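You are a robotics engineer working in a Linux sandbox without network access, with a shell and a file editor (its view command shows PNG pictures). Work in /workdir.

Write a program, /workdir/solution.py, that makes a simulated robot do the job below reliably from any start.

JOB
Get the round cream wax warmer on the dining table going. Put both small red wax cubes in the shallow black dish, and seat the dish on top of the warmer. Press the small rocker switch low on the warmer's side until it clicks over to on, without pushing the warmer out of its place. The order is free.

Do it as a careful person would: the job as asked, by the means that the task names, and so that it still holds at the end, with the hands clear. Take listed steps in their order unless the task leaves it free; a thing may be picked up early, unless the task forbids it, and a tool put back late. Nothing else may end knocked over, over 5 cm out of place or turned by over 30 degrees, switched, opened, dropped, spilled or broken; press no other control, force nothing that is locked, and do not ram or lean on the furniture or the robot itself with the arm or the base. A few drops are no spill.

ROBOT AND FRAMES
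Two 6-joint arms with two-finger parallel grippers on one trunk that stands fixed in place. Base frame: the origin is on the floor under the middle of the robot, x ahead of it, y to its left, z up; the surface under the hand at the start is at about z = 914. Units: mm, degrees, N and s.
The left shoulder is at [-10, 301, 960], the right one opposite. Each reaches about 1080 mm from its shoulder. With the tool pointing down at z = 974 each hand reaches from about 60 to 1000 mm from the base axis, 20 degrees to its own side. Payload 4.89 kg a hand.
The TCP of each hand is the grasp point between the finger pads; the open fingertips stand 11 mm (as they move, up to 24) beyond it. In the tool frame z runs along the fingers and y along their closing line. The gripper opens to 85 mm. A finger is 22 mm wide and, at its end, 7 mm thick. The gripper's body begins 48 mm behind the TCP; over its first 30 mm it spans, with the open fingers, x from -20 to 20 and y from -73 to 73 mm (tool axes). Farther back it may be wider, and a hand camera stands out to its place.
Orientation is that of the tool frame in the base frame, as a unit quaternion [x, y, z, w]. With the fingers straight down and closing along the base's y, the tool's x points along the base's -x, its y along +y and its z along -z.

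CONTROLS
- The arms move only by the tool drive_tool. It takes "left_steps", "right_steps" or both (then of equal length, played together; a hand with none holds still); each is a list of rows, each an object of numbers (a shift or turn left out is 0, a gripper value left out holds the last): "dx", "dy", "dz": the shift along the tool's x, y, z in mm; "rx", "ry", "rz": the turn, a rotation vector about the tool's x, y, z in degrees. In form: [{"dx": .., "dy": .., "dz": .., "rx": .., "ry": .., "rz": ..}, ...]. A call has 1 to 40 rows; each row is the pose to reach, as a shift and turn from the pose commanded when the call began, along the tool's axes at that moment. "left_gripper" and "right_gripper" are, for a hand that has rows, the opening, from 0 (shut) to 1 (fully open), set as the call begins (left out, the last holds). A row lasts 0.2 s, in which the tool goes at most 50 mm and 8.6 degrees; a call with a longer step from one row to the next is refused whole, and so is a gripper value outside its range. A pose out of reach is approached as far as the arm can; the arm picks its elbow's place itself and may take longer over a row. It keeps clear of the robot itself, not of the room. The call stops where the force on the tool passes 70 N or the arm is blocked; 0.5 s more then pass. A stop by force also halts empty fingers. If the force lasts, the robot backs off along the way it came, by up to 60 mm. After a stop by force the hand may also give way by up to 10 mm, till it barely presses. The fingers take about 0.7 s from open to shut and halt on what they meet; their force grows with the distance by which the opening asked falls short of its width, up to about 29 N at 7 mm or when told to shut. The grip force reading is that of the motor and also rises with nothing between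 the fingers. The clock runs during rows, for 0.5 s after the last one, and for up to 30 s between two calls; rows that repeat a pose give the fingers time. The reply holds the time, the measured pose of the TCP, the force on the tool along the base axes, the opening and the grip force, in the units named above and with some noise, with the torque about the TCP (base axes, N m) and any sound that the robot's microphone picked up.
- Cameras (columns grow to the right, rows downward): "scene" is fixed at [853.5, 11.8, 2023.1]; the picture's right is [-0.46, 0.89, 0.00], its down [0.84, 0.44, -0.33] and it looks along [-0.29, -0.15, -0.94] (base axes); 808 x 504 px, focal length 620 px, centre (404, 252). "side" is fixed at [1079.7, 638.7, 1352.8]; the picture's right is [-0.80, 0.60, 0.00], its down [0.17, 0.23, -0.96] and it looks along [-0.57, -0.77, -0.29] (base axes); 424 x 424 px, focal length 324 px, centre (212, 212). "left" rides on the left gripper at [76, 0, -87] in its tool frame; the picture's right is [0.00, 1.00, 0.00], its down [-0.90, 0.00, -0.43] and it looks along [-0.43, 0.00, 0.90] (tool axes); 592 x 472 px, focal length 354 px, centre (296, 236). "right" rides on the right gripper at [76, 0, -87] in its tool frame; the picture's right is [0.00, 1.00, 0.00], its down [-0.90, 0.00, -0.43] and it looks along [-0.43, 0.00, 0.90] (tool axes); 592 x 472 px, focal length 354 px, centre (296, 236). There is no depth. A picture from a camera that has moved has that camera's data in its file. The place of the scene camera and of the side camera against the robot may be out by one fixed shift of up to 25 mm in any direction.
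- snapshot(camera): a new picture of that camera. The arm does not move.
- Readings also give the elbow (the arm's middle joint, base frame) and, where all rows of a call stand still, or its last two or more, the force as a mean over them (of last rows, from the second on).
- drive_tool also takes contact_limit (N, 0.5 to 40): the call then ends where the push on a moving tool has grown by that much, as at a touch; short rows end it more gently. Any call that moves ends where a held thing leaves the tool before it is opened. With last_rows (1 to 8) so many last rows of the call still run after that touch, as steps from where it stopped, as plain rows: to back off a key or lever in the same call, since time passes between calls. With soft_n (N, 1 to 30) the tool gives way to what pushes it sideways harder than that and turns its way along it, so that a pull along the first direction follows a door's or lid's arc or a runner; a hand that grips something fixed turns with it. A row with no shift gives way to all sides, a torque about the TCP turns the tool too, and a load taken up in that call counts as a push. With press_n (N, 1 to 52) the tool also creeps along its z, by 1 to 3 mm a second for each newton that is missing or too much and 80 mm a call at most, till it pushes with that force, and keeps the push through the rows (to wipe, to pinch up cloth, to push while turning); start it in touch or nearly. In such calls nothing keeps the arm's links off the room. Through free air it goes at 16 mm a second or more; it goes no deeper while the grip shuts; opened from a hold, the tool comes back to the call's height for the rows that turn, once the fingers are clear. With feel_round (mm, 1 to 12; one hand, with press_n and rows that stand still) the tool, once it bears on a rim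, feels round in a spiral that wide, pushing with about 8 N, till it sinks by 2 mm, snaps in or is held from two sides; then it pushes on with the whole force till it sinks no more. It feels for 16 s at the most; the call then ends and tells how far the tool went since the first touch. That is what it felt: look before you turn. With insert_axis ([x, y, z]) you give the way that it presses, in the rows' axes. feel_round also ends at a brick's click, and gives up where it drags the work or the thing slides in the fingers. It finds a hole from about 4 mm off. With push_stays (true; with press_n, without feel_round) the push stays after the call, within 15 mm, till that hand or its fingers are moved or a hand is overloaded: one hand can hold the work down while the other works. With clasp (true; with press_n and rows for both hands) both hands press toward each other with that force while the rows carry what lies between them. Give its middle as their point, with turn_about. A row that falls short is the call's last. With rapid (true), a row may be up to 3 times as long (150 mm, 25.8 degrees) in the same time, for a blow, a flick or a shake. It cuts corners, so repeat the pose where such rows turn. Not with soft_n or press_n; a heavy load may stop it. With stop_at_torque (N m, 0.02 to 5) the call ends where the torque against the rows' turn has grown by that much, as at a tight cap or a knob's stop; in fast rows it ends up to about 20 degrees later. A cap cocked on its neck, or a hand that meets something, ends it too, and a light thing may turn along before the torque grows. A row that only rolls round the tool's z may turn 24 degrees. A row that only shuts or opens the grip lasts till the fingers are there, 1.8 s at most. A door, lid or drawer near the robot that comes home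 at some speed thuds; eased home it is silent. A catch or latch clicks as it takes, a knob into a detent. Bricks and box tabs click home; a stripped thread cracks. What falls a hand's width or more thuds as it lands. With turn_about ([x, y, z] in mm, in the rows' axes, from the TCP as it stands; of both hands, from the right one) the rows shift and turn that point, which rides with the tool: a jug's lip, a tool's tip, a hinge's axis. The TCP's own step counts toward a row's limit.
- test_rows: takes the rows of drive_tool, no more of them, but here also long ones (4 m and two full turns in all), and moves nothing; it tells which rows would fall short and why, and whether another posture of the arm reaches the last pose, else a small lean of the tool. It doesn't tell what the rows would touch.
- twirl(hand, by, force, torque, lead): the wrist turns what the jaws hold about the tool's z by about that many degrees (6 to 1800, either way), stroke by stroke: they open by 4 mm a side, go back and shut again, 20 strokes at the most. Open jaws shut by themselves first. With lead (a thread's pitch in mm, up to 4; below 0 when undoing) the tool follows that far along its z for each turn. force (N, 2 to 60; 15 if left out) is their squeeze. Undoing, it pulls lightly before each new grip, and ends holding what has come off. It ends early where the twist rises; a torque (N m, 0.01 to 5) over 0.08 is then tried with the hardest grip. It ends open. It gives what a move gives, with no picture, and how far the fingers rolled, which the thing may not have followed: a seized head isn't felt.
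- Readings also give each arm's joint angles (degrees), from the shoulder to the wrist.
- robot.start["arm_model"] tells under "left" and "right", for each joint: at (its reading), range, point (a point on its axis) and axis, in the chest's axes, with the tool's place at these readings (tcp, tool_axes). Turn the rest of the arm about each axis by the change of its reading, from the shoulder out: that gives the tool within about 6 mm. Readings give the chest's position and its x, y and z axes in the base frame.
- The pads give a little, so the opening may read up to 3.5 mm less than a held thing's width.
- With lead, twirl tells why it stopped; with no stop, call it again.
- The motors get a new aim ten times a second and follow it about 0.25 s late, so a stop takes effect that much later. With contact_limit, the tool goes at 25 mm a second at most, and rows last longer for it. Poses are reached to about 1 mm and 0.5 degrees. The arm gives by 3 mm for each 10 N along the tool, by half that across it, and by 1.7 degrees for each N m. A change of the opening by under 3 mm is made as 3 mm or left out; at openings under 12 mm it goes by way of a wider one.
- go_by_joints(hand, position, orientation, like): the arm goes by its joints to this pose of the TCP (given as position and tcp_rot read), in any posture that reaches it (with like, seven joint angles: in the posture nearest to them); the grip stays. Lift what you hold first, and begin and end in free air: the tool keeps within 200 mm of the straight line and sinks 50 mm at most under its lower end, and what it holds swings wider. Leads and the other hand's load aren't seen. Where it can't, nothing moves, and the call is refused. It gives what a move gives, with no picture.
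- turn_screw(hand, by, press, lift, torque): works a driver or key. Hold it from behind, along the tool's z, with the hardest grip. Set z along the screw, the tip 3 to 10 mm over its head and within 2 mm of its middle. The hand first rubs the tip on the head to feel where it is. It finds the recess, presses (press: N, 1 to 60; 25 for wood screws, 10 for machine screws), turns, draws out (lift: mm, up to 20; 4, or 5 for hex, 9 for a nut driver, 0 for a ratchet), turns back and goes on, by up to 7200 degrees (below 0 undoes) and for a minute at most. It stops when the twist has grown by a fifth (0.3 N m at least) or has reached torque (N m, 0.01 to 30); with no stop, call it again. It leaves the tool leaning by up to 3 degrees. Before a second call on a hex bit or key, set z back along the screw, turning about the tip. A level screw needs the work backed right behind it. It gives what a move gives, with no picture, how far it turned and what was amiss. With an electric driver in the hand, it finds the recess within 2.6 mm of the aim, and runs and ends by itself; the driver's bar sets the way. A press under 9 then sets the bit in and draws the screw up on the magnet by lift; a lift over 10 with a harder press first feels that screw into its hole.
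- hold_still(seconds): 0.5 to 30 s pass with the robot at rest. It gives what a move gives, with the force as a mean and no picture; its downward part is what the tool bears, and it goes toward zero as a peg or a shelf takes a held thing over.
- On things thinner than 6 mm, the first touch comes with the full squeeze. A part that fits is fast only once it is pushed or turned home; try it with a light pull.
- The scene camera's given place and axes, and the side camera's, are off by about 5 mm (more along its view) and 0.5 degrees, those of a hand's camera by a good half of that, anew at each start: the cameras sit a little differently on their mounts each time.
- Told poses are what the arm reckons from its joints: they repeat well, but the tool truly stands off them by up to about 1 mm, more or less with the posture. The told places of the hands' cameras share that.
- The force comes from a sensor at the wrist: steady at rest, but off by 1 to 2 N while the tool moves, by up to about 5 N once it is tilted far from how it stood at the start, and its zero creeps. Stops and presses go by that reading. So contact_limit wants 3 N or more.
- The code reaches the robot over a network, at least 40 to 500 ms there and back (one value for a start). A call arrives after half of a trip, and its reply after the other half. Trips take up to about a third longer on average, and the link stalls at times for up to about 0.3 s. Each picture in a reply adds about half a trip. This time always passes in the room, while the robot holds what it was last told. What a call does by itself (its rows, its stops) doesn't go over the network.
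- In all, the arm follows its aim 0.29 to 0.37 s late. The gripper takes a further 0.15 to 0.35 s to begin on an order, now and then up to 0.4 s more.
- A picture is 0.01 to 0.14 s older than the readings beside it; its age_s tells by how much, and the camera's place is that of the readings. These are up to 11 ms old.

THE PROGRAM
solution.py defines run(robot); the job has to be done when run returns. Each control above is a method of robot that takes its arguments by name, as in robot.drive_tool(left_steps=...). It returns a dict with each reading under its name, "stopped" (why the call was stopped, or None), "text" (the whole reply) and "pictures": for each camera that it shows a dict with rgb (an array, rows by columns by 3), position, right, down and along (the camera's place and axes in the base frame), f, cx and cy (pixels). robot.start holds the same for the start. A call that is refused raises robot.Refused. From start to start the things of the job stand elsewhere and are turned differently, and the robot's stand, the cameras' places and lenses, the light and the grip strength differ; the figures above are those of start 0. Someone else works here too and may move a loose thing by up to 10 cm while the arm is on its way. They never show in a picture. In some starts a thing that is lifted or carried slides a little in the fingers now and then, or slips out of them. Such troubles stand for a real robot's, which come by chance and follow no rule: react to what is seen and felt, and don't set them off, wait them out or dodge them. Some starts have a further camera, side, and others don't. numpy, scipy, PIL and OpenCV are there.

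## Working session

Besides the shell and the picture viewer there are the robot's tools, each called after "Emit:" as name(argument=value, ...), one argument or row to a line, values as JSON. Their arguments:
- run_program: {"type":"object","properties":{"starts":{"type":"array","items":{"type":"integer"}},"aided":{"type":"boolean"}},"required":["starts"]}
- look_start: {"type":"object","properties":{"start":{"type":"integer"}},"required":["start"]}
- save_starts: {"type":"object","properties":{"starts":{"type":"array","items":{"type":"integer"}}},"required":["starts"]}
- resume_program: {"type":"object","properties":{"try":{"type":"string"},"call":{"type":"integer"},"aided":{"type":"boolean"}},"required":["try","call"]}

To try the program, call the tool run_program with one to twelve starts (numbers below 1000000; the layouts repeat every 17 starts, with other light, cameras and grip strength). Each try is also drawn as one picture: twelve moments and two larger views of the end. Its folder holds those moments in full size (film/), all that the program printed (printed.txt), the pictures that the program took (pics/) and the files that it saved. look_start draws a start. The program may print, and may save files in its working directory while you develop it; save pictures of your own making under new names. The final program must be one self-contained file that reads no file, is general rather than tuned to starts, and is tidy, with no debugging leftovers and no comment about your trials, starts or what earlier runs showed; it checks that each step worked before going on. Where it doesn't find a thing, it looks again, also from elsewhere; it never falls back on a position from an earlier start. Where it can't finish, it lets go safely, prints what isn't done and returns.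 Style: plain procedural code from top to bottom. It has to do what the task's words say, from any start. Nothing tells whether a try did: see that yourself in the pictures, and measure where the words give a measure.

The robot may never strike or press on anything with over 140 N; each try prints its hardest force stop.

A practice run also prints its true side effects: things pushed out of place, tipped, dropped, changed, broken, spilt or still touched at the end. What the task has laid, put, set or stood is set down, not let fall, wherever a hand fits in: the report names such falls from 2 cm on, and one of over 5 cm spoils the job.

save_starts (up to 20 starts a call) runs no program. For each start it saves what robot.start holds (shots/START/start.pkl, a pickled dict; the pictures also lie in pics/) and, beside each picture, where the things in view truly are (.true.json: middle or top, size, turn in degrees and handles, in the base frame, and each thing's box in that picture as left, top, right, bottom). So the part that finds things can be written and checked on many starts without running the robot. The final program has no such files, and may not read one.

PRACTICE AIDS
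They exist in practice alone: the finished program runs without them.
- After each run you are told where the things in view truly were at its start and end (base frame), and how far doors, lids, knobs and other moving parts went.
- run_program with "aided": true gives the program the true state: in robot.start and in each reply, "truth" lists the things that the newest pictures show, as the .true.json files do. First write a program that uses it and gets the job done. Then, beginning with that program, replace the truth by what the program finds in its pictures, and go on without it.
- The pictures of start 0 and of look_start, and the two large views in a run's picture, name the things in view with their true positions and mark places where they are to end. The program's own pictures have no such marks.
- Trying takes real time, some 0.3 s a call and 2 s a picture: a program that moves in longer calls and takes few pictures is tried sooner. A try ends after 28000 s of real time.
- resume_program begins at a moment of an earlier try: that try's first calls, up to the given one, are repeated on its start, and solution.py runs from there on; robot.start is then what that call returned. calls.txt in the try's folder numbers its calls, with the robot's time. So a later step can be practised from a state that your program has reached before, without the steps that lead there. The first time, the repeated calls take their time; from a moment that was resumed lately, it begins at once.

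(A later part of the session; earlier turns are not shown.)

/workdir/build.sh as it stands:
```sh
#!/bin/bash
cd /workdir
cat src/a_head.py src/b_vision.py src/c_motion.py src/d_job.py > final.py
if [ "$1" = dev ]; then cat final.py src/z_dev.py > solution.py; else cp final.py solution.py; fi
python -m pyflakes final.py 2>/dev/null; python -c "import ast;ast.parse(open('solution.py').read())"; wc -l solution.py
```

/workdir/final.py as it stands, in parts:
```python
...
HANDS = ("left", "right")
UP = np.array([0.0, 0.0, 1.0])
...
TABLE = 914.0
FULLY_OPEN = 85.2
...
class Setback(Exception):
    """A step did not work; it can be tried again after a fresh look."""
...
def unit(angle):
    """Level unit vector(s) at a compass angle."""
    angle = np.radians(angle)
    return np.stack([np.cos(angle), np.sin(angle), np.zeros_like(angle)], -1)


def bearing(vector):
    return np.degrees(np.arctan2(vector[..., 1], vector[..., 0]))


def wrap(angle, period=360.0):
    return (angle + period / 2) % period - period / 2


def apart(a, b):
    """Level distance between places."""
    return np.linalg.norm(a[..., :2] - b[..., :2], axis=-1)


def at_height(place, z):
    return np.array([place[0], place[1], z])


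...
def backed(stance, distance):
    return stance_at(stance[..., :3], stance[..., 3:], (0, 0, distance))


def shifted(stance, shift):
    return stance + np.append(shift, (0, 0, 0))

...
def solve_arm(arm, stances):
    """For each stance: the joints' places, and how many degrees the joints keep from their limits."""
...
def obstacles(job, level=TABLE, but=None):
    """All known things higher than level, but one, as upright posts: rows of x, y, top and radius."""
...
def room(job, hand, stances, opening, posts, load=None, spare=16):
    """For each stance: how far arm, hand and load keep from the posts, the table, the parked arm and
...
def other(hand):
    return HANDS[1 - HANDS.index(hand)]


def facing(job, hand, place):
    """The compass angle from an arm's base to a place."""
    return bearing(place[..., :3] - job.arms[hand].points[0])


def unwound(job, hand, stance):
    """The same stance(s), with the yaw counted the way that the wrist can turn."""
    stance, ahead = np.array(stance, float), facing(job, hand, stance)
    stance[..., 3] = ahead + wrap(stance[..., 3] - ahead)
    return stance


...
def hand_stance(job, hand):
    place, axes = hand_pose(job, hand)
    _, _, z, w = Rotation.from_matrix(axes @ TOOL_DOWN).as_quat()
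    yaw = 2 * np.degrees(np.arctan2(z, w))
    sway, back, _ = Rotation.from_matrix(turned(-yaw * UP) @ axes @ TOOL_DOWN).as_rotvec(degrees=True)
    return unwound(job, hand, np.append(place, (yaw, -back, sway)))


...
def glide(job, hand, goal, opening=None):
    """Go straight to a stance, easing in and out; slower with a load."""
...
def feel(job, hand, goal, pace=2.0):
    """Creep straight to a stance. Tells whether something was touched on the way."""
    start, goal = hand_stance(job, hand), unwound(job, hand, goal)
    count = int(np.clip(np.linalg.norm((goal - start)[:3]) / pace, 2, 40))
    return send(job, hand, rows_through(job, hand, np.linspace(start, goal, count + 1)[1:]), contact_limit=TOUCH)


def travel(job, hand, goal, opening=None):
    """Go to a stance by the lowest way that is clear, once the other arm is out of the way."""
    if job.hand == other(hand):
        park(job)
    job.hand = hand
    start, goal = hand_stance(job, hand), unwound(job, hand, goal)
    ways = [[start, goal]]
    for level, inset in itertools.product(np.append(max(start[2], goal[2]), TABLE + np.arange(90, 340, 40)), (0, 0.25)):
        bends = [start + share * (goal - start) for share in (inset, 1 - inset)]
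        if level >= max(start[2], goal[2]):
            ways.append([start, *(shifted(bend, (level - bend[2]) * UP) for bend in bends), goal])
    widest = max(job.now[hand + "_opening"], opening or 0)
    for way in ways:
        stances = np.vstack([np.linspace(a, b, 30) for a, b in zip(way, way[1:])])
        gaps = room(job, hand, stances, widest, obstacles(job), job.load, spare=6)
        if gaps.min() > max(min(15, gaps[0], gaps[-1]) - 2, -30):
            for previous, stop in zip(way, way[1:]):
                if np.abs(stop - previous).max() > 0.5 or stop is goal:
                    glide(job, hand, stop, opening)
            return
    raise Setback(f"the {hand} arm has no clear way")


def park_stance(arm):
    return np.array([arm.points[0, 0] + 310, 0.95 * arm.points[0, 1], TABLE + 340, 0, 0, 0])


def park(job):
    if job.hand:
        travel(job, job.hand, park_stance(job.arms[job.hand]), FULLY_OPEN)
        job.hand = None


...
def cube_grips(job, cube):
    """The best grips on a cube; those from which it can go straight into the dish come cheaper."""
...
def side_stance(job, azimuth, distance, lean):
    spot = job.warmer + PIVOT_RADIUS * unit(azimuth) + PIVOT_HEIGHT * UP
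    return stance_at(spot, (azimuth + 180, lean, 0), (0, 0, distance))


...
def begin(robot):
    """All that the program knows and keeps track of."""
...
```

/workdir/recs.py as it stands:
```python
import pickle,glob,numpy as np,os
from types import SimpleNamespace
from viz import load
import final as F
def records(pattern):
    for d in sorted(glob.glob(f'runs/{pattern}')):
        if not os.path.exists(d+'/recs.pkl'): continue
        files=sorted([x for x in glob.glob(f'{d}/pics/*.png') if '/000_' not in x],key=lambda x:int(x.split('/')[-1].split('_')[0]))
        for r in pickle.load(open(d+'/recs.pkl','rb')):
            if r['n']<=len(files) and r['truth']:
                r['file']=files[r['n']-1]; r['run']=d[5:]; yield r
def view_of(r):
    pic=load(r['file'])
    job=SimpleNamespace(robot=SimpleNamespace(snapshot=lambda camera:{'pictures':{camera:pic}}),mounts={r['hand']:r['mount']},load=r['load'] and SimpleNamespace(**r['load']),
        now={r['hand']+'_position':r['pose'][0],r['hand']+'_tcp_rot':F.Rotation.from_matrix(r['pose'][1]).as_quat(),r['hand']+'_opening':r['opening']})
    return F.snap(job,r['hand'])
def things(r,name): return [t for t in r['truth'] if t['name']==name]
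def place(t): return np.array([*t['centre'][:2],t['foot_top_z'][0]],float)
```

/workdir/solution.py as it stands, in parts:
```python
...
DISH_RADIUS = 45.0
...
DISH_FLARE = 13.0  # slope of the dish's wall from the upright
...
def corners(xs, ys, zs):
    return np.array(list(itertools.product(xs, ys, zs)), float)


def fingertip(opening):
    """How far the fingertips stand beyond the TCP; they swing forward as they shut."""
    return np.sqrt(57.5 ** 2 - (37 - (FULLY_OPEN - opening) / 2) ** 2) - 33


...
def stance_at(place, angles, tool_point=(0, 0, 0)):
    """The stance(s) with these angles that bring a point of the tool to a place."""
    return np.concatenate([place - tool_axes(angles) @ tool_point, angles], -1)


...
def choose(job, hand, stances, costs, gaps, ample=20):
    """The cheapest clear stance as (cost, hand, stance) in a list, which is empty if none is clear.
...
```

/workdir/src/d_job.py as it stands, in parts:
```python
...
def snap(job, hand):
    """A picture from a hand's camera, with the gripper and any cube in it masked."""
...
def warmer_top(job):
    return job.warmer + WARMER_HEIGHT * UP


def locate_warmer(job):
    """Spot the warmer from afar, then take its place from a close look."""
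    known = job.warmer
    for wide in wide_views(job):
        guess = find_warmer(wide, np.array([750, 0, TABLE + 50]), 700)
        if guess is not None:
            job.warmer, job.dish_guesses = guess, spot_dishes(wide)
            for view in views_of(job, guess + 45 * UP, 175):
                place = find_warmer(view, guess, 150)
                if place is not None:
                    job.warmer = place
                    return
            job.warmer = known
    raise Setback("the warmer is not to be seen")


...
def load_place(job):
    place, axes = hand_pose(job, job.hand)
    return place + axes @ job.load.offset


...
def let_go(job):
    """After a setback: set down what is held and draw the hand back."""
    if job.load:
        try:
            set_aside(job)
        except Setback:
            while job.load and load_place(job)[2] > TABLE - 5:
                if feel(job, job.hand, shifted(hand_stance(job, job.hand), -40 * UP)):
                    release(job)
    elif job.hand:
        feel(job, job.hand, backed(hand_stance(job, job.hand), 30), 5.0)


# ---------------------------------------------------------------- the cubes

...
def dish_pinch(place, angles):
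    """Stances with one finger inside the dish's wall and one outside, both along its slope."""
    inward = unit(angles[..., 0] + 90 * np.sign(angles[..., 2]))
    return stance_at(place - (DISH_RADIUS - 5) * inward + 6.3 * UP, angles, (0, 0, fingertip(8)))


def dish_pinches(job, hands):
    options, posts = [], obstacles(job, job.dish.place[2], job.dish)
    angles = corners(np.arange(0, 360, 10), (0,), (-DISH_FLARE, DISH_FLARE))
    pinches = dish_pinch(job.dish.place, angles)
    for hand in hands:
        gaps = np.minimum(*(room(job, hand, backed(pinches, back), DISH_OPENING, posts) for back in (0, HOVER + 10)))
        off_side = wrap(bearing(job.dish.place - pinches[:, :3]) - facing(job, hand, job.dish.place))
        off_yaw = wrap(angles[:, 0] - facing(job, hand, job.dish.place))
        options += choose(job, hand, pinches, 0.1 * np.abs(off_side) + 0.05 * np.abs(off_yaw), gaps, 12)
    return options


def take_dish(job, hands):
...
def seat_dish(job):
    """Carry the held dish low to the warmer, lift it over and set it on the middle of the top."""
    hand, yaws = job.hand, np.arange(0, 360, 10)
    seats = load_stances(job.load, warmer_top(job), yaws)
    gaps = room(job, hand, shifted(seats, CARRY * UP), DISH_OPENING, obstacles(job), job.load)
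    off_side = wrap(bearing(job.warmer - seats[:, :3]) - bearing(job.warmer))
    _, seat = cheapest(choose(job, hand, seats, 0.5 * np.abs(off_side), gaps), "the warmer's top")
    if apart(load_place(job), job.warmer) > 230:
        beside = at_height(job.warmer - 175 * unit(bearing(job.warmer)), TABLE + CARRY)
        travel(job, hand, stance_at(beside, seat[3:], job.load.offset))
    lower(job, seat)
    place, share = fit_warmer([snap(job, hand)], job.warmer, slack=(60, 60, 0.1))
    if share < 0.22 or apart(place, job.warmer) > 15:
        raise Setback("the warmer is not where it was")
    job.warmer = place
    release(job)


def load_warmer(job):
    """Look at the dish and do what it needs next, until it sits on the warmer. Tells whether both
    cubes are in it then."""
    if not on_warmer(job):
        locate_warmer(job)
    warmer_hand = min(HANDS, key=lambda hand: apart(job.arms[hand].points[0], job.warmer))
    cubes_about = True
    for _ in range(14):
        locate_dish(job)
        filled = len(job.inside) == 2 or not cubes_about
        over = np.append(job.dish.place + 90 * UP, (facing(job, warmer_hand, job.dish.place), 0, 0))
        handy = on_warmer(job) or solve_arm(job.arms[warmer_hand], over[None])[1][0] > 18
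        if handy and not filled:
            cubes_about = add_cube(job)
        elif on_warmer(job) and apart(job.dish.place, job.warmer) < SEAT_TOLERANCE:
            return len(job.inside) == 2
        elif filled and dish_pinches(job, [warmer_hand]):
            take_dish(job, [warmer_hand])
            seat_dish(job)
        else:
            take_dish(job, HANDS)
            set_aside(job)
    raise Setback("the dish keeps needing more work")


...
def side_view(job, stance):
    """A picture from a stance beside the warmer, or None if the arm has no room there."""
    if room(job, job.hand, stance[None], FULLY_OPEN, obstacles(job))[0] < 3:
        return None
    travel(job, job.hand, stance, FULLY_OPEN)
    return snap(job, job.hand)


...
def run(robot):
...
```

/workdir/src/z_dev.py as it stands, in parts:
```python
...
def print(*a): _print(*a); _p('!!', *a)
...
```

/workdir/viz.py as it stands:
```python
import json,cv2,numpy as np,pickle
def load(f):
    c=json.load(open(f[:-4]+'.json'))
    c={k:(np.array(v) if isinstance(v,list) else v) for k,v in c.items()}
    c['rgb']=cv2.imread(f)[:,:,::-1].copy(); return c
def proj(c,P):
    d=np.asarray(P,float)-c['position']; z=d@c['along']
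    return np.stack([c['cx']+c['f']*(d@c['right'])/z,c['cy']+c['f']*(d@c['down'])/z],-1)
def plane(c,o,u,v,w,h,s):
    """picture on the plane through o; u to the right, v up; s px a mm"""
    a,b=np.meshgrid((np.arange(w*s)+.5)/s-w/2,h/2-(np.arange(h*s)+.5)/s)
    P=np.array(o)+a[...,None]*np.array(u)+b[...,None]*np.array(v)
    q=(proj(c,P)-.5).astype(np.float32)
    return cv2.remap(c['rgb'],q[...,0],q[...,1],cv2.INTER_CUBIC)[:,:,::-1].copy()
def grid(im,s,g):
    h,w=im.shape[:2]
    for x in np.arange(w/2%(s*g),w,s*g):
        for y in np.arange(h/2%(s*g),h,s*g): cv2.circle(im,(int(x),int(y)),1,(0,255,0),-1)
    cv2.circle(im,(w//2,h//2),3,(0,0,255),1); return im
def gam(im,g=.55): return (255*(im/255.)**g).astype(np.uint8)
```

```bash
cd /workdir && python - <<'EOF'
def sub(path, old, new):
    s=open(path).read()
    assert s.count(old)==1, (path, s.count(old), old[:60])
    open(path,'w').write(s.replace(old,new))
C,D='src/c_motion.py','src/d_job.py'
s=open(C).read()
a=s.index("def travel(job"); b=s.index("def park_stance")
s=s[:a]+'''def ways(job, hand, start, goal):
    """Ways between two stances: the straight one, then ever higher ones and ones drawn in toward the robot."""
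    yield [start, goal]
    lowest = max(start[2], goal[2])
    levels = [lowest] + [level for level in TABLE + np.arange(90, 340, 40) if level > lowest]
    for level, tuck, inset in sorted(itertools.product(levels, (0, 70, 150), (0, 0.25)), key=sum):
        bends = [start + share * (goal - start) for share in (inset, 1 - inset)]
        bends = [shifted(bend, (level - bend[2]) * UP - tuck * unit(facing(job, hand, bend))) for bend in bends]
        yield [start, *bends, goal]


def travel(job, hand, goal, opening=None):
    """Go to a stance by the first way that is clear, once the other arm is out of the way."""
    if job.hand == other(hand):
        park(job)
    job.hand = hand
    widest = max(job.now[hand + "_opening"], opening or 0)
    for way in ways(job, hand, hand_stance(job, hand), unwound(job, hand, goal)):
        stances = np.vstack([np.linspace(a, b, 30) for a, b in zip(way, way[1:])])
        gaps = room(job, hand, stances, widest, obstacles(job), job.load, spare=6)
        gaps = gaps[np.isfinite(gaps[:12]).argmax():]  # the arm may start at the very end of its reach
        if gaps.min() > max(min(15, gaps[0], gaps[-1]) - 2, -30):
            for previous, stop in zip(way, way[1:]):
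                if np.abs(stop - previous).max() > 0.5 or stop is way[-1]:
                    glide(job, hand, stop, opening)
            return
    raise Setback(f"the {hand} arm has no clear way")


'''+s[b:]
open(C,'w').write(s)
sub(D,'''def locate_warmer(job):''','''def warmer_hand(job):
    return min(HANDS, key=lambda hand: apart(job.arms[hand].points[0], job.warmer))


def locate_warmer(job):''')
sub(D,'''    warmer_hand = min(HANDS, key=lambda hand: apart(job.arms[hand].points[0], job.warmer))
    cubes_about = True
''','''    hand, cubes_about = warmer_hand(job), True
''')
sub(D,"facing(job, warmer_hand, job.dish.place)","facing(job, hand, job.dish.place)")
sub(D,"solve_arm(job.arms[warmer_hand], over[None])","solve_arm(job.arms[hand], over[None])")
sub(D,'''        elif filled and dish_pinches(job, [warmer_hand]):
            take_dish(job, [warmer_hand])
''','''        elif filled and dish_pinches(job, [hand]):
            take_dish(job, [hand])
''')
sub(D,'''    if room(job, job.hand, stance[None], FULLY_OPEN, obstacles(job))[0] < 3:
        return None
    travel(job, job.hand, stance, FULLY_OPEN)
    return snap(job, job.hand)
''','''    hand = warmer_hand(job)
    if room(job, hand, stance[None], FULLY_OPEN, obstacles(job))[0] < 3:
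        return None
    travel(job, hand, stance, FULLY_OPEN)
    return snap(job, hand)
''')
sub(D,'''    """After a setback: set down what is held and draw the hand back."""''','''    """After a setback: set down what is held, draw the hand back and park it."""''')
sub(D,'''        feel(job, job.hand, backed(hand_stance(job, job.hand), 30), 5.0)
''','''        feel(job, job.hand, backed(hand_stance(job, job.hand), 30), 5.0)
    if not job.load:
        park(job)
''')
sub(D,'''    if apart(load_place(job), job.warmer) > 230:
''','''    if load_place(job)[2] < warmer_top(job)[2]:
''')
EOF
./build.sh dev
cat > mock.py <<'EOF'
"""Kinematic stand-in: truth-based 'vision', to stress-test planning. mock.py first last [mode]"""
import sys,pickle,json,time,collections,numpy as np
from types import SimpleNamespace as NS
from scipy.spatial.transform import Rotation as Rot
import final as F
from final import UP,TABLE,apart,unit
np.set_printoptions(precision=0,suppress=True,linewidth=200)
class Refused(Exception): pass
class World:
    Refused=Refused
    def __init__(s,seed,mode):
        r=s.r=np.random.default_rng(seed); k=seed%40
        s.start=pickle.load(open(f'shots/{k}/start.pkl','rb'))
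        t=json.load(open(f'shots/{k}/pics/000_scene.true.json'))['things']
        g=lambda n:[np.array([*o['centre'][:2],o['foot_top_z'][0]],float) for o in t if o['name']==n]
        s.warmer=g('wax warmer')[0]; s.candle=g('pillar candle'); s.az=160.
        if mode=='same': dish=g('wax dish')[0]; cubes=g('wax cube')
        else:
            s.warmer=np.array([r.choice([850,900,950]),r.choice([-430,-480]),977.])
            s.candle=[np.array([s.warmer[0]+r.uniform(150,220),r.uniform(-350,-200),TABLE])] if r.random()<.5 else []
            while True:
                P=np.column_stack([r.uniform(420,990,3),r.uniform(-330,280,3),[TABLE]*3])
                if apart(P[0],P[1:]).min()>100 and apart(P[1],P[2])>70 and apart(P,s.warmer).min()>190 and all(apart(P,c).min()>120 for c in s.candle): break
            dish,cubes=P[0],list(P[1:])
            if mode=='mirror':
                for p in [dish,*cubes,s.warmer,*s.candle]: p[1]*=-1
                s.az=-160.
            if mode=='az': s.az=r.uniform(100,215)
        s.dish=NS(place=dish,yaw=0.,name='dish'); s.cubes=[NS(place=c,yaw=r.uniform(0,90),name='cube') for c in cubes]
        s.layout=f'warmer {s.warmer} dish {dish} cubes {cubes} candle {s.candle} az {s.az:.0f}'
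        s.now={k:v for k,v in s.start.items() if k.endswith(('_position','_tcp_rot','_opening'))}
        s.held=None; s.on=False; s.clock=0; s.calls=0; s.high=0
        s.mover=[s.dish,*s.cubes][r.integers(3)] if r.random()<.6 else None
    def pose(s,h): return np.array(s.now[h+'_position'],float),Rot.from_quat(s.now[h+'_tcp_rot']).as_matrix()
    def ground(s,o,p):
        if o.name=='dish': return s.warmer[2]+90 if apart(p,s.warmer)<50 else TABLE
        return s.dish.place[2]+4 if apart(p,s.dish.place)<35 else TABLE
    def riders(s): return [c for c in s.cubes if apart(c.place,s.dish.place)<35 and abs(c.place[2]-s.dish.place[2]-4)<3]
    def drive_tool(s,**k):
        h='left' if 'left_steps' in k else 'right'; p0,R0=s.pose(h); stopped=None; s.calls+=1; heard=None
        rows=np.array([[r[x] for x in('dx','dy','dz','rx','ry','rz')] for r in k[h+'_steps']])
        assert len(rows)<=40
        st=np.diff(np.vstack([np.zeros(3),rows[:,:3]]),axis=0); RR=Rot.from_rotvec(np.vstack([np.zeros(3),rows[:,3:]]),degrees=True)
        if np.linalg.norm(st,axis=1).max()>50 or np.degrees((RR[1:]*RR[:-1].inv()).magnitude()).max()>8.6: raise Refused('step too long')
        g=k.get(h+'_gripper')
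        if g is not None:
            if g>0:
                if s.held and s.held[0]==h:
                    for o,_,_ in s.held[1]:
                        if o is s.held[1][0][0]:
                            z=s.ground(o,o.place); fall=o.place[2]-z
                            if fall>5: s.notes.append(f'DROP {o.name} {fall:.0f}')
                        o.place[2]-=fall
                    s.held=None
                s.now[h+'_opening']=g*85
            else:
                near=[c for c in s.cubes if np.linalg.norm(c.place+26*UP-p0)<22]
                if s.now[h+'_opening']>30 and near: objs=near[:1]; w=24
                elif abs(apart(s.dish.place,p0)-45)<8 and abs(p0[2]-s.dish.place[2]-30)<10: objs=[s.dish]+s.riders(); w=5
                elif apart(p0,s.warmer)<100: objs=[]; w=5.5
                else: objs=[]; w=0
                s.now[h+'_opening']=w
                if objs: s.held=(h,[(o,(o.place-p0)@R0,unit(o.yaw)@R0) for o in objs])
        for row in rows:
            p,R=p0+R0@row[:3],R0@Rot.from_rotvec(row[3:],degrees=True).as_matrix(); s.clock+=.2
            if s.held and s.held[0]==h:
                for o,off,d in s.held[1]: o.place=p+R@off; o.yaw=float(F.bearing(R@d))
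                o=s.held[1][0][0]
                if o.place[2]-s.ground(o,o.place)>55: s.high+=.2
                if 'contact_limit' in k and o.place[2]<=s.ground(o,o.place)+.5: stopped='touch'; break
        if 'turn_about' in k: s.on=True; heard='click'
        s.now[h+'_position']=p; s.now[h+'_tcp_rot']=Rot.from_matrix(R).as_quat(); s.clock+=1
        m=s.mover
        if m and np.linalg.norm(p-m.place)<s.r.choice([100,135]) and not s.held and m.place[2]<TABLE+1:
            s.mover=None; group=[m]+(s.riders() if m is s.dish else [])
            for _ in range(50):
                d=s.r.uniform(40,100)*unit(s.r.uniform(0,360)); q=m.place+d
                if 400<q[0]<1000 and -340<q[1]*(1 if s.warmer[1]<0 else -1)<330 and apart(q,s.warmer)>165 and all(apart(q,c)>100 for c in s.candle) and all(apart(q,o.place)>(75 if s.dish in (o,m) else 45) for o in [s.dish,*s.cubes] if not any(o is x for x in group)):
                    for o in group: o.place=o.place+d
                    s.layout+=f' moved {m.name} to {q}'; break
        return dict(s.now,stopped=stopped,heard=heard)
    def snapshot(s,camera): s.clock+=.5; return {'pictures':{camera:None}}
def play(seed,mode,verbose=False):
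    W=World(seed,mode); W.notes=[]; n=lambda k=1.:W.r.normal(0,k,3)*[1,1,0]
    free=lambda o: not(W.held and any(o is x[0] for x in W.held[1]))
    F.fit_mount=lambda *a:np.zeros(6); F.make_view=lambda *a:None; F.snap=lambda job,h:NS(position=W.pose(h)[0])
    F.red_blobs=lambda v:[(F.at_height(c.place+n(6),TABLE),25) for c in W.cubes if free(c)]+[(c,67) for c in W.candle]
    F.find_cubes=lambda v,near,rad:sorted([NS(place=F.at_height(c.place+n(.6),near[2]),yaw=c.yaw%90,score=.9) for c in W.cubes if free(c) and apart(c.place,near)<rad and abs(c.place[2]-near[2])<8],key=lambda c:apart(c.place,near))
    F.spot_dishes=lambda v:[W.dish.place+n(6)] if W.dish.place[2]<TABLE+1 else []
    F.find_dish=lambda v,near,rad,least=0:F.at_height(W.dish.place+n(.8),near[2]) if np.abs(W.dish.place-near)[:2].max()<rad and abs(W.dish.place[2]-near[2])<8 else None
    F.find_warmer=lambda v,near,half:W.warmer+n(6 if half>200 else 1)
    F.fit_warmer=lambda *a,**k:(W.warmer+n(.5),.4)
    def sw(views,w,spread=64):
        ok=abs(F.wrap(F.bearing(views[-1].position-w)-W.az))<spread
        return NS(pivot=W.warmer+59.5*unit(W.az)+29.5*UP,azimuth=W.az,angle=20 if W.on else -20,score=.8*ok)
    F.find_switch=sw
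    def pr(m):
        if m.startswith('Setback'):
            tb=sys.exc_info()[2]; import traceback
            m+=' @'+'>'.join(f.name for f in traceback.extract_tb(tb)[2:])
        if not m.startswith('Done'): W.notes.append(m)
    F.print=pr
    t=time.process_time(); F.run(W)
    ok=W.on and apart(W.dish.place,W.warmer)<8 and len(W.riders())==2
    return seed,ok,W.notes,W.layout,W.calls,W.high,time.process_time()-t
if __name__=='__main__':
    from multiprocessing import Pool
    a,b=int(sys.argv[1]),int(sys.argv[2]); mode=sys.argv[3] if len(sys.argv)>3 else 'same'
    with Pool() as P: R=P.starmap(play,[(i,mode) for i in range(a,b)],1)
    for seed,ok,notes,layout,calls,high,t in R:
        if not ok or notes or calls>105: print(seed,'ok' if ok else 'FAIL',calls,layout,'\n     ',dict(collections.Counter(notes)))
    print(mode,sum(r[1] for r in R),'of',len(R),'calls',np.mean([r[4] for r in R]),'s high',np.mean([r[5] for r in R]),max(r[5] for r in R),'cpu',np.mean([r[6] for r in R]))
EOF
nproc; export OMP_NUM_THREADS=1 OPENBLAS_NUM_THREADS=1; time python mock.py 0 80 same
```

```text
1265 solution.py
2multiprocessing.pool.RemoteTraceback: 
"""
Traceback (most recent call last):
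  File "/workdir/mock.py", line 103, in play
    t=time.process_time(); F.run(W)
                           ~~~~~^^^
  File "/workdir/final.py", line 1202, in run
    loaded = carry_out(job, get_ready) and carry_out(job, load_warmer)
                                           ~~~~~~~~~^^^^^^^^^^^^^^^^^^
  File "/workdir/final.py", line 1190, in carry_out
    return step(job)
  File "/workdir/final.py", line 1091, in load_warmer
    cubes_about = add_cube(job)
  File "/workdir/final.py", line 1014, in add_cube
    cube = in_the_way[0] if in_the_way else locate_cube(job)
                                            ~~~~~~~~~~~^^^^^
  File "/workdir/final.py", line 825, in locate_cube
    for view in itertools.islice(views_of(job, guess.place, hand=hand), 2):
                ~~~~~~~~~~~~~~~~^^^^^^^^^^^^^^^^^^^^^^^^^^^^^^^^^^^^^^^^^^
  File "/workdir/final.py", line 703, in views_of
    travel(job, arm, stance, None if job.load else FULLY_OPEN)
    ~~~~~~^^^^^^^^^^^^^^^^^^^^^^^^^^^^^^^^^^^^^^^^^^^^^^^^^^^^
  File "/workdir/final.py", line 661, in travel
    glide(job, hand, stop, opening)
    ~~~~~^^^^^^^^^^^^^^^^^^^^^^^^^^
  File "/workdir/final.py", line 624, in glide
    if send(job, hand, rows_through(job, hand, stances), opening):
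       ~~~~^^^^^^^^^^^^^^^^^^^^^^^^^^^^^^^^^^^^^^^^^^^^^^^^^^^^^^
  File "/workdir/final.py", line 595, in send
    job.now = job.robot.drive_tool(**options)
              ~~~~~~~~~~~~~~~~~~~~^^^^^^^^^^^
  File "/workdir/mock.py", line 78, in drive_tool
    if 400<q[0]<1000 and -340<q[1]*(1 if s.warmer[1]<0 else -1)<330 and apart(q,s.warmer)>165 and all(apart(q,c)>100 for c in s.candle) and all(apart(q,o.place)>(75 if s.dish in (o,m) else 45) for o in [s.dish,*s.cubes] if not any(o is x for x in group)):
                                                                                                                                            ~~~^^^^^^^^^^^^^^^^^^^^^^^^^^^^^^^^^^^^^^^^^^^^^^^^^^^^^^^^^^^^^^^^^^^^^^^^^^^^^^^^^^^^^^^^^^^^^^^^^^^^^^^^^^^^^^^
  File "/workdir/mock.py", line 78, in <genexpr>
    if 400<q[0]<1000 and -340<q[1]*(1 if s.warmer[1]<0 else -1)<330 and apart(q,s.warmer)>165 and all(apart(q,c)>100 for c in s.candle) and all(apart(q,o.place)>(75 if s.dish in (o,m) else 45) for o in [s.dish,*s.cubes] if not any(o is x for x in group)):
                                                                                                                                                                        ^^^^^^^^^^^^^^^
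ValueError: The truth value of an array with more than one element is ambiguous. Use a.any() or a.all()
"""

The above exception was the direct cause of the following exception:

Traceback (most recent call last):
  File "/workdir/mock.py", line 109, in <module>
    with Pool() as P: R=P.starmap(play,[(i,mode) for i in range(a,b)],1)
                        ~~~~~~~~~^^^^^^^^^^^^^^^^^^^^^^^^^^^^^^^^^^^^^^^
ValueError: The truth value of an array with more than one element is ambiguous. Use a.any() or a.all()

real	0m55.464s
user	1m42.503s
sys	0m3.680s
```

```bash
cd /workdir && sed -i "s/75 if s.dish in (o,m) else 45/75 if 'dish' in (o.name,m.name) else 45/" mock.py && export OMP_NUM_THREADS=1 OPENBLAS_NUM_THREADS=1; time python mock.py 0 160 same 2>&1 | tail -60 | cut -c1-420
```

```text
same 160 of 160 calls 54.09375 s high 2.995 3.0000000000000004 cpu 2.2609926617562492
real	3m5.887s
user	5m55.016s
sys	0m7.923s
```

```bash
cd /workdir && export OMP_NUM_THREADS=1 OPENBLAS_NUM_THREADS=1; time python mock.py 0 200 random 2>&1 | tail -70 | cut -c1-420
```

```text
random 200 of 200 calls 57.475 s high 2.9950000000000006 3.0000000000000004 cpu 2.3410379677199997
real	3m59.239s
user	7m37.779s
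sys	0m11.678s
```

```bash
cd /workdir && python - <<'EOF'
s=open('mock.py').read()
s=s.replace("""            if mode=='az':""","""            if mode=='tight':
                k=r.integers(4)
                if k==0: cubes[0]=dish+r.uniform(58,75)*unit(r.uniform(0,360))
                if k==1: cubes[0]=cubes[1]+r.uniform(32,45)*unit(r.uniform(0,360))
                if k==2: cubes[0]=dish+r.uniform(0,20)*unit(r.uniform(0,360))+4*UP
                if k==3:
                    p=F.at_height(s.warmer+r.uniform(120,170)*unit(r.uniform(90,200)),TABLE)
                    if apart(p,s.warmer)>150: dish=p
                    else: cubes[0]=p
            if mode=='az':""")
open('mock.py','w').write(s)
EOF
export OMP_NUM_THREADS=1 OPENBLAS_NUM_THREADS=1; for m in mirror az; do python mock.py 0 50 $m 2>&1 | tail -30 | cut -c1-420; done; python mock.py 0 160 tight 2>&1 | tail -70 | cut -c1-420
```

```text
mirror 50 of 50 calls 56.68 s high 2.9920000000000004 3.0000000000000004 cpu 2.3275289405799997
      {'Setback: the switch is not to be seen @locate_switch': 8, 'Not done: switching the warmer on.': 1}
13 FAIL 103 warmer [ 950. -480.  977.] dish [882. 247. 914.] cubes [array([569.,  44., 914.]), array([ 464., -328.,  914.])] candle [] az 205 
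      {'Setback: the switch is not to be seen @locate_switch': 8, 'Not done: switching the warmer on.': 1}
14 FAIL 117 warmer [ 850. -480.  977.] dish [786. 107. 914.] cubes [array([733., -45., 914.]), array([855.,  19., 914.])] candle [array([1049., -221.,  914.])] az 186 
      {'Setback: the switch is not to be seen @locate_switch': 8, 'Not done: switching the warmer on.': 1}
21 FAIL 117 warmer [ 850. -480.  977.] dish [825. 268. 914.] cubes [array([471., -72., 914.]), array([ 780., -261.,  914.])] candle [] az 210 
      {'Setback: the switch is not to be seen @locate_switch': 8, 'Not done: switching the warmer on.': 1}
24 FAIL 118 warmer [ 900. -430.  977.] dish [ 742. -277.  914.] cubes [array([745., 123., 914.]), array([918., 170., 914.])] candle [array([1090., -274.,  914.])] az 182 moved cube to [657. 122. 914.] 
      {'Setback: the switch is not to be seen @locate_switch': 8, 'Not done: switching the warmer on.': 1}
25 FAIL 117 warmer [ 900. -430.  977.] dish [421. 150. 914.] cubes [array([ 530., -256.,  914.]), array([ 985., -192.,  914.])] candle [array([1065., -295.,  914.])] az 188 
      {'Setback: the switch is not to be seen @locate_switch': 8, 'Not done: switching the warmer on.': 1}
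26 ok 77 warmer [ 950. -430.  977.] dish [ 883. -227.  914.] cubes [array([733.,   8., 914.]), array([ 782., -223.,  914.])] candle [array([1105., -243.,  914.])] az 158 moved dish to [ 949. -259.  914.] 
      {'Setback: no hand can get at the dish @add_cube>put_in_dish>cheapest': 1}
27 FAIL 129 warmer [ 850. -480.  977.] dish [650. 223. 914.] cubes [array([ 524., -146.,  914.]), array([ 910., -113.,  914.])] candle [array([1008., -301.,  914.])] az 187 moved cube to [ 962. -114.  914.] 
      {'Setback: the switch is not to be seen @locate_switch': 8, 'Not done: switching the warmer on.': 1}
28 FAIL 117 warmer [ 900. -480.  977.] dish [724. 169. 914.] cubes [array([868., 168., 914.]), array([ 608., -286.,  914.])] candle [] az 211 moved cube to [ 554. -319.  914.] 
      {'Setback: the switch is not to be seen @locate_switch': 8, 'Not done: switching the warmer on.': 1}
39 FAIL 92 warmer [ 950. -480.  977.] dish [497. 153. 914.] cubes [array([ 595., -238.,  914.]), array([ 750., -190.,  914.])] candle [] az 208 
      {'Setback: the switch is not to be seen @locate_switch': 8, 'Not done: switching the warmer on.': 1}
43 FAIL 105 warmer [ 900. -480.  977.] dish [ 755. -169.  914.] cubes [array([548., -74., 914.]), array([849., -55., 914.])] candle [array([1051., -224.,  914.])] az 210 moved cube to [810. -79. 914.] 
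      {'Setback: the switch is not to be seen @locate_switch': 8, 'Not done: switching the warmer on.': 1}
44 FAIL 91 warmer [ 950. -430.  977.] dish [ 513. -124.  914.] cubes [array([909.,  83., 914.]), array([513.,  46., 914.])] candle [array([1128., -205.,  914.])] az 210 
      {'Setback: the switch is not to be seen @locate_switch': 8, 'Not done: switching the warmer on.': 1}
45 FAIL 93 warmer [ 950. -480.  977.] dish [653. 182. 914.] cubes [array([803., 112., 914.]), array([778.,  -7., 914.])] candle [] az 211 
      {'Setback: the switch is not to be seen @locate_switch': 8, 'Not done: switching the warmer on.': 1}
46 FAIL 118 warmer [ 900. -480.  977.] dish [952. 143. 914.] cubes [array([468., -18., 914.]), array([779., 127., 914.])] candle [array([1069., -257.,  914.])] az 201 moved cube to [441. -90. 914.] 
      {'Setback: the switch is not to be seen @locate_switch': 8, 'Not done: switching the warmer on.': 1}
48 FAIL 107 warmer [ 850. -430.  977.] dish [432. -47. 914.] cubes [array([854., -98., 914.]), array([788., 100., 914.])] candle [] az 202 moved dish to [523. -24. 914.] 
      {'Setback: the switch is not to be seen @locate_switch': 8, 'Not done: switching the warmer on.': 1}
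az 31 of 50 calls 75.7 s high 2.9920000000000004 3.0000000000000004 cpu 2.5454315873999995
33 ok 83 warmer [ 950. -430.  977.] dish [ 938. -111.  914.] cubes [array([758.,  40., 914.]), array([756.,   1., 914.])] candle [] az 160 moved dish to [968. -31. 914.] 
      {'Setback: no hand can get at the dish @take_dish>cheapest': 5}
90 FAIL 42 warmer [ 900. -430.  977.] dish [ 716. -254.  914.] cubes [array([ 870., -314.,  914.]), array([817., 193., 914.])] candle [] az 160 
      {'Setback: no hand can get at the cube @add_cube>take_cube>cheapest': 8, 'Not done: putting both cubes in the dish and seating it on the warmer.': 1, 'Not done: switching the warmer on.': 1}
tight 159 of 160 calls 55.6 s high 3.16 9.2 cpu 1.8349432611125
```

```bash
cd /workdir && cat > t11.py <<'EOF'
import pickle,numpy as np,final as F
from final import *
np.set_printoptions(precision=0,suppress=True,linewidth=200)
F.fit_mount=lambda *a:np.zeros(6)
for k in (14,31):
    st=pickle.load(open(f'shots/{k}/start.pkl','rb')); job=begin(SimpleNamespace(start=st))
    print('chest',st['chest position'],job.arms['right'].points[0],job.arms['right'].limits.T)
    job.warmer=np.array([950,-430,977.])
    for y in range(400,-401,-80):
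        row=''
        for x in range(900,1141,20):
            job.dish=SimpleNamespace(place=np.array([x,y,TABLE]))
            row+=''.join(o[1][0] for o in dish_pinches(job,HANDS)).ljust(2,'.')+' '
        row+='  | '
        job.dish=SimpleNamespace(place=np.array([600,-100,TABLE]))
        for x in range(960,1141,30):
            row+=''.join(sorted({o[1][0] for o in cube_grips(job,SimpleNamespace(place=np.array([x,y,TABLE]),yaw=40.))})).ljust(2,'.')+' '
        print('%5d'%y,row)
job.dish=None
for w in ((850,-430),(850,-480),(950,-430),(950,-480)):
    job.warmer=np.array([*w,977.])
    print(w,'front',np.array([room(job,'right',side_stance(job,az,75,54)[None],FULLY_OPEN,obstacles(job))[0] for az in range(150,215,5)]))
    print(w,'pair ',np.array([room(job,'right',side_stance(job,bearing(-job.warmer)+t,135,48)[None],FULLY_OPEN,obstacles(job))[0] for t in (-90,-55,-20,20,55,90)]))
EOF
python t11.py; python - <<'EOF'
import pickle
print(sorted({tuple(pickle.load(open(f'/workdir/shots/{k}/start.pkl','rb'))['chest position']) for k in range(40)}))
EOF
```

```text
chest [-0.0, 0.1, 960.1] [  60. -420.  960.] [[-170.  -95.    0.    2.  -66. -170. -175.]
 [ 170.  112.    0.  164.  273.  170.  175.]]
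  400 l. l. l. l. l. l. l. l. .. .. .. .. ..   | l. l. l. l. l. .. .. 
  320 l. l. l. l. l. l. l. l. .. .. .. .. ..   | l. l. l. l. l. .. .. 
  240 l. l. l. l. l. l. l. .. .. .. .. .. ..   | l. l. l. l. .. .. .. 
  160 l. l. l. l. l. l. .. .. .. .. .. .. ..   | lr l. l. l. .. .. .. 
   80 lr l. l. l. l. .. .. .. .. .. .. .. ..   | lr lr l. l. .. .. .. 
    0 lr lr lr .. .. .. .. .. .. .. .. .. ..   | lr lr lr .. .. .. .. 
  -80 lr r. r. r. r. .. .. .. .. .. .. .. ..   | lr lr r. r. .. .. .. 
 -160 r. r. r. r. r. r. .. .. .. .. .. .. ..   | r. r. r. r. .. .. .. 
 -240 r. r. r. r. r. r. r. .. .. .. .. .. ..   | r. r. r. .. .. .. .. 
 -320 r. r. r. r. r. r. r. .. .. .. .. .. ..   | .. .. r. .. .. .. .. 
 -400 .. .. .. .. .. .. .. .. .. .. .. .. ..   | .. .. .. .. .. .. .. 
chest [-0.0, -0.0, 959.9] [  60. -420.  960.] [[-170.  -95.    0.    2.  -66. -170. -175.]
 [ 170.  112.    0.  164.  273.  170.  175.]]
  400 l. l. l. l. l. l. l. l. .. .. .. .. ..   | l. l. l. l. l. .. .. 
  320 l. l. l. l. l. l. l. l. .. .. .. .. ..   | l. l. l. l. l. .. .. 
  240 l. l. l. l. l. l. l. .. .. .. .. .. ..   | l. l. l. l. l. .. .. 
  160 l. l. l. l. l. l. .. .. .. .. .. .. ..   | lr l. l. l. .. .. .. 
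   80 lr l. l. l. l. .. .. .. .. .. .. .. ..   | lr lr l. l. .. .. .. 
    0 lr lr lr .. .. .. .. .. .. .. .. .. ..   | lr lr lr .. .. .. .. 
  -80 lr r. r. r. r. .. .. .. .. .. .. .. ..   | lr lr r. r. .. .. .. 
 -160 r. r. r. r. r. r. .. .. .. .. .. .. ..   | r. r. r. r. .. .. .. 
 -240 r. r. r. r. r. r. r. .. .. .. .. .. ..   | r. r. r. .. .. .. .. 
 -320 r. r. r. r. r. r. r. .. .. .. .. .. ..   | .. .. r. .. .. .. .. 
 -400 .. .. .. .. .. .. .. .. .. .. .. .. ..   | .. .. .. .. .. .. .. 
(850, -430) front [  48.   48.   48.   48.   48.   31.    9.  -12.  -32.  -52.  -72.  -90. -108.]
(850, -430) pair  [ -inf   85.   85.   44. -104. -233.]
(850, -480) front [ 48.  48.  48.  48.  48.  41.  20.  -0. -20. -40. -59. -77. -95.]
(850, -480) pair  [ -inf   85.   85.   67.  -80. -217.]
(950, -430) front [  48.   48.   48.   48.   48.   27.    4.  -19.  -41.  -62.  -83. -103. -122.]
(950, -430) pair  [ -inf  -inf   85.   28. -129. -251.]
(950, -480) front [  48.   48.   48.   48.   48.   35.   12.  -10.  -31.  -52.  -73.  -92. -111.]
(950, -480) pair  [ -inf  -inf   85.   49. -108. -237.]
[(-0.2, -0.1, 959.8), (-0.1, -0.2, 960.1), (-0.1, -0.1, 959.9), (-0.1, -0.0, 960.0), (-0.1, 0.0, 960.1), (-0.1, 0.1, 959.9), (-0.1, 0.1, 960.1), (-0.1, 0.1, 960.2), (-0.1, 0.3, 960.1), (-0.0, -0.3, 960.0), (0.0, -0.1, 959.9), (0.0, -0.1, 960.1), (0.0, 0.0, 959.9), (0.0, -0.0, 960.0), (-0.0, -0.0, 960.1), (-0.0, -0.0, 960.2), (-0.0, 0.1, 959.8), (-0.0, 0.1, 959.9), (0.0, 0.1, 960.0), (-0.0, 0.1, 960.1), (-0.0, 0.1, 960.2), (0.0, 0.3, 960.1), (0.1, -0.3, 960.0), (0.1, -0.2, 960.0), (0.1, -0.1, 960.1), (0.1, -0.0, 960.0), (0.1, 0.1, 960.0), (0.1, 0.3, 960.0), (0.2, 0.1, 960.2)]
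```

```bash
cd /workdir && cat > t12.py <<'EOF'
from recs import *
import glob
np.set_printoptions(precision=0,suppress=True)
for d in sorted(glob.glob('runs/01[4-9]*/recs.pkl')):
    R=pickle.load(open(d,'rb')); prev=None
    for r in R:
        if not r['truth']: continue
        ds=things(r,'wax dish')
        if ds:
            p=place(ds[0])
            if prev is not None and 15<F.apart(p,prev)<110 and p[2]<920 and 'take_dish' not in last and not r['load']: print(d[5:-9],'dish',prev,p,r['stack'][-3:])
            prev=p; last=r['stack']
        if 'follow_cube' in r['stack']:
            pass
import re
for d in sorted(glob.glob('runs/01[3-9]*/log.txt')):
    L=open(d).read()
    for blk in L.split('>take_cube')[1:]:
        blk=blk.split('>grip')[0]
        c=[np.array(x.split(),float) for x in re.findall(r'cheapest -> \[\w+, \[([^\]]*)\]',blk)]
        if len(c)>1: print(d[5:-8],'cube',[x[:2] for x in c])
    for blk in L.split('>take_dish')[1:]:
        blk=blk.split('>grip')[0]
        c=[np.array(x.split(),float) for x in re.findall(r'find_dish -> \[([^\]]*)\]',blk)]
        if 'False' in blk: print(d[5:-8],'dish',[x[:2] for x in c])
EOF
python t12.py
```

```text
016_start38 dish [785. 157. 914.] [846. 173. 914.] ['take_dish', 'g', 'follow_dish']
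013_start5 cube [array([742., -89.]), array([954., 118.]), array([929., 110.]), array([973., 127.])]
013_start6 cube [array([ 580., -119.]), array([601., -69.]), array([604., -63.])]
014_start12 cube [array([ 701., -119.]), array([ 731., -183.])]
014_start16 cube [array([467., -49.]), array([ 437., -138.])]
015_start17 cube [array([640., 130.]), array([684., 105.])]
015_start18 cube [array([636., -91.]), array([ 578., -102.])]
015_start20 cube [array([ 600., -111.]), array([ 673., -123.])]
015_start23 cube [array([748., 140.]), array([773., 183.])]
015_start25 cube [array([657.,  62.]), array([718.,  40.]), array([740.,  32.])]
016_start34 cube [array([640., 131.]), array([679., 192.])]
016_start35 cube [array([635., -92.]), array([584., -18.])]
016_start38 dish [array([847., 172.]), array([847., 173.]), array([846., 172.])]
```

```bash
cd /workdir && python - <<'EOF'
def sub(path, old, new):
    s=open(path).read()
    assert s.count(old)==1, (path, s.count(old), old[:60])
    open(path,'w').write(s.replace(old,new))
D='src/d_job.py'
sub(D,'''    inward = unit(angles[..., 0] + 90 * np.sign(angles[..., 2]))
    return stance_at(place - (DISH_RADIUS - 5) * inward + 6.3 * UP, angles, (0, 0, fingertip(8)))
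''','''    inward = unit(angles[..., 0] + 90 * np.sign(angles[..., 2]))
    low_corner = 11 * np.sin(np.radians(angles[..., 1:2]))
    return stance_at(place - (DISH_RADIUS - 5) * inward + (6.3 + low_corner) * UP, angles, (0, 0, fingertip(8)))
''')
sub(D,"angles = corners(np.arange(0, 360, 10), (0,), (-DISH_FLARE, DISH_FLARE))","angles = corners(np.arange(0, 360, 10), (0, 18, 36), (-DISH_FLARE, DISH_FLARE))")
sub(D,'''        options += choose(job, hand, pinches, 0.1 * np.abs(off_side) + 0.05 * np.abs(off_yaw), gaps, 12)
''','''        costs = 4 * angles[:, 1] + 0.1 * np.abs(off_side) + 0.05 * np.abs(off_yaw)
        options += choose(job, hand, pinches, costs, gaps, 12)
''')
EOF
./build.sh dev; python t11.py | head -12; sed -i 's/(0, 18, 36), (-DISH_FLARE/(36,), (-DISH_FLARE/' solution.py; grep -n "(-DISH_FLARE" solution.py
```

```text
1267 solution.py
chest [-0.0, 0.1, 960.1] [  60. -420.  960.] [[-170.  -95.    0.    2.  -66. -170. -175.]
 [ 170.  112.    0.  164.  273.  170.  175.]]
  400 l. l. l. l. l. l. l. l. l. l. l. l. ..   | l. l. l. l. l. .. .. 
  320 l. l. l. l. l. l. l. l. l. l. l. l. ..   | l. l. l. l. l. .. .. 
  240 lr l. l. l. l. l. l. l. l. l. l. .. ..   | l. l. l. l. .. .. .. 
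  160 lr lr lr lr l. l. l. l. l. l. .. .. ..   | lr l. l. l. .. .. .. 
   80 lr lr lr lr lr lr l. l. l. .. .. .. ..   | lr lr l. l. .. .. .. 
    0 lr lr lr lr lr lr lr lr .. .. .. .. ..   | lr lr lr .. .. .. .. 
  -80 lr lr lr lr lr lr r. r. r. .. .. .. ..   | lr lr r. r. .. .. .. 
 -160 lr lr lr lr r. r. r. r. r. r. .. .. ..   | r. r. r. r. .. .. .. 
 -240 lr r. r. r. r. r. r. r. r. r. r. .. ..   | r. r. r. .. .. .. .. 
 -320 r. r. r. r. r. r. r. r. r. .. .. .. ..   | .. .. r. .. .. .. .. 
1036:    angles = corners(np.arange(0, 360, 10), (36,), (-DISH_FLARE, DISH_FLARE))
```

Emit:
run_program(
  starts=[31,36],
  aided=true,
)

```text
start 31: the program ran to its end; ended at 364 s after 172 calls; force stops 0; side effects: none; picture: runs/017_start31/film.png
truly, at the start (base frame, mm): wax cube middle [695.0, 16.0, 923.0], turned -9.0 degrees; wax dish middle [931.0, 67.0, 924.0], turned 163.0 degrees; wax cube middle [897.0, -154.0, 923.0], turned 142.0 degrees; wax warmer middle [950.0, -430.0, 1022.0], turned -170.0 degrees; wax warmer switch middle [889.0, -408.0, 1005.0], turned to -0.0 degrees (shut 0.0, open 40.0)
truly, at the end (base frame, mm): wax cube middle [952.0, -430.0, 1080.0], turned -95.0 degrees; wax dish middle [953.0, -423.0, 1077.0], turned 54.0 degrees; wax cube middle [960.0, -401.0, 1080.0], turned 74.0 degrees; wax warmer middle [951.0, -430.0, 1022.0], turned -171.0 degrees; wax warmer switch middle [889.0, -407.0, 1009.0], turned to 40.0 degrees (shut 0.0, open 40.0); pocket change tin lid middle [944.0, -425.0, 973.0], turned to -0.0 degrees (shut 0.0, open 108.0); pocket change tin middle [942.0, -425.0, 941.0], turned 90.0 degrees; wax warmer plug middle [870.0, -588.0, 1000.0], turned -180.0 degrees; wax warmer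 cord middle [937.0, -538.0, 960.0]
truly, parts that move: wax warmer switch turns from 0 (shut) to 40 (open) degrees: -0 at the start, -0 to 40 on the way, 40 at the end; pocket change tin lid turns from 0 (shut) to 108 (open) degrees: -0 at the start, -0 to -0 on the way, -0 at the end
Done: the dish sits on the warmer with both cubes in it, and the warmer is on.

start 36: the program ran to its end; ended at 158 s after 77 calls; force stops 0; side effects: none; picture: runs/017_start36/film.png
truly, at the start (base frame, mm): wax cube middle [821.0, 150.0, 923.0], turned -89.0 degrees; wax dish middle [677.0, -116.0, 924.0], turned 91.0 degrees; wax cube middle [762.0, -42.0, 923.0], turned -69.0 degrees; wax warmer middle [950.0, -480.0, 1022.0], turned -170.0 degrees; wax warmer switch middle [889.0, -458.0, 1005.0], turned to -0.0 degrees (shut 0.0, open 40.0)
truly, at the end (base frame, mm): wax cube middle [956.0, -453.0, 1080.0], turned 176.0 degrees; wax dish middle [954.0, -472.0, 1077.0], turned 22.0 degrees; wax cube middle [953.0, -486.0, 1080.0], turned -175.0 degrees; wax warmer middle [951.0, -480.0, 1022.0], turned -170.0 degrees; wax warmer switch middle [890.0, -458.0, 1009.0], turned to 40.0 degrees (shut 0.0, open 40.0); pocket change tin lid middle [943.0, -475.0, 973.0], turned to -0.0 degrees (shut 0.0, open 108.0); pocket change tin middle [941.0, -475.0, 941.0], turned 90.0 degrees; wax warmer plug middle [870.0, -638.0, 1000.0], turned 180.0 degrees; wax warmer cord middle [937.0, -588.0, 960.0]
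truly, parts that move: wax warmer switch turns from 0 (shut) to 40 (open) degrees: -0 at the start, -0 to 40 on the way, 40 at the end; pocket change tin lid turns from 0 (shut) to 108 (open) degrees: -0 at the start, -0 to -0 on the way, -0 at the end
Done: the dish sits on the warmer with both cubes in it, and the warmer is on.
```

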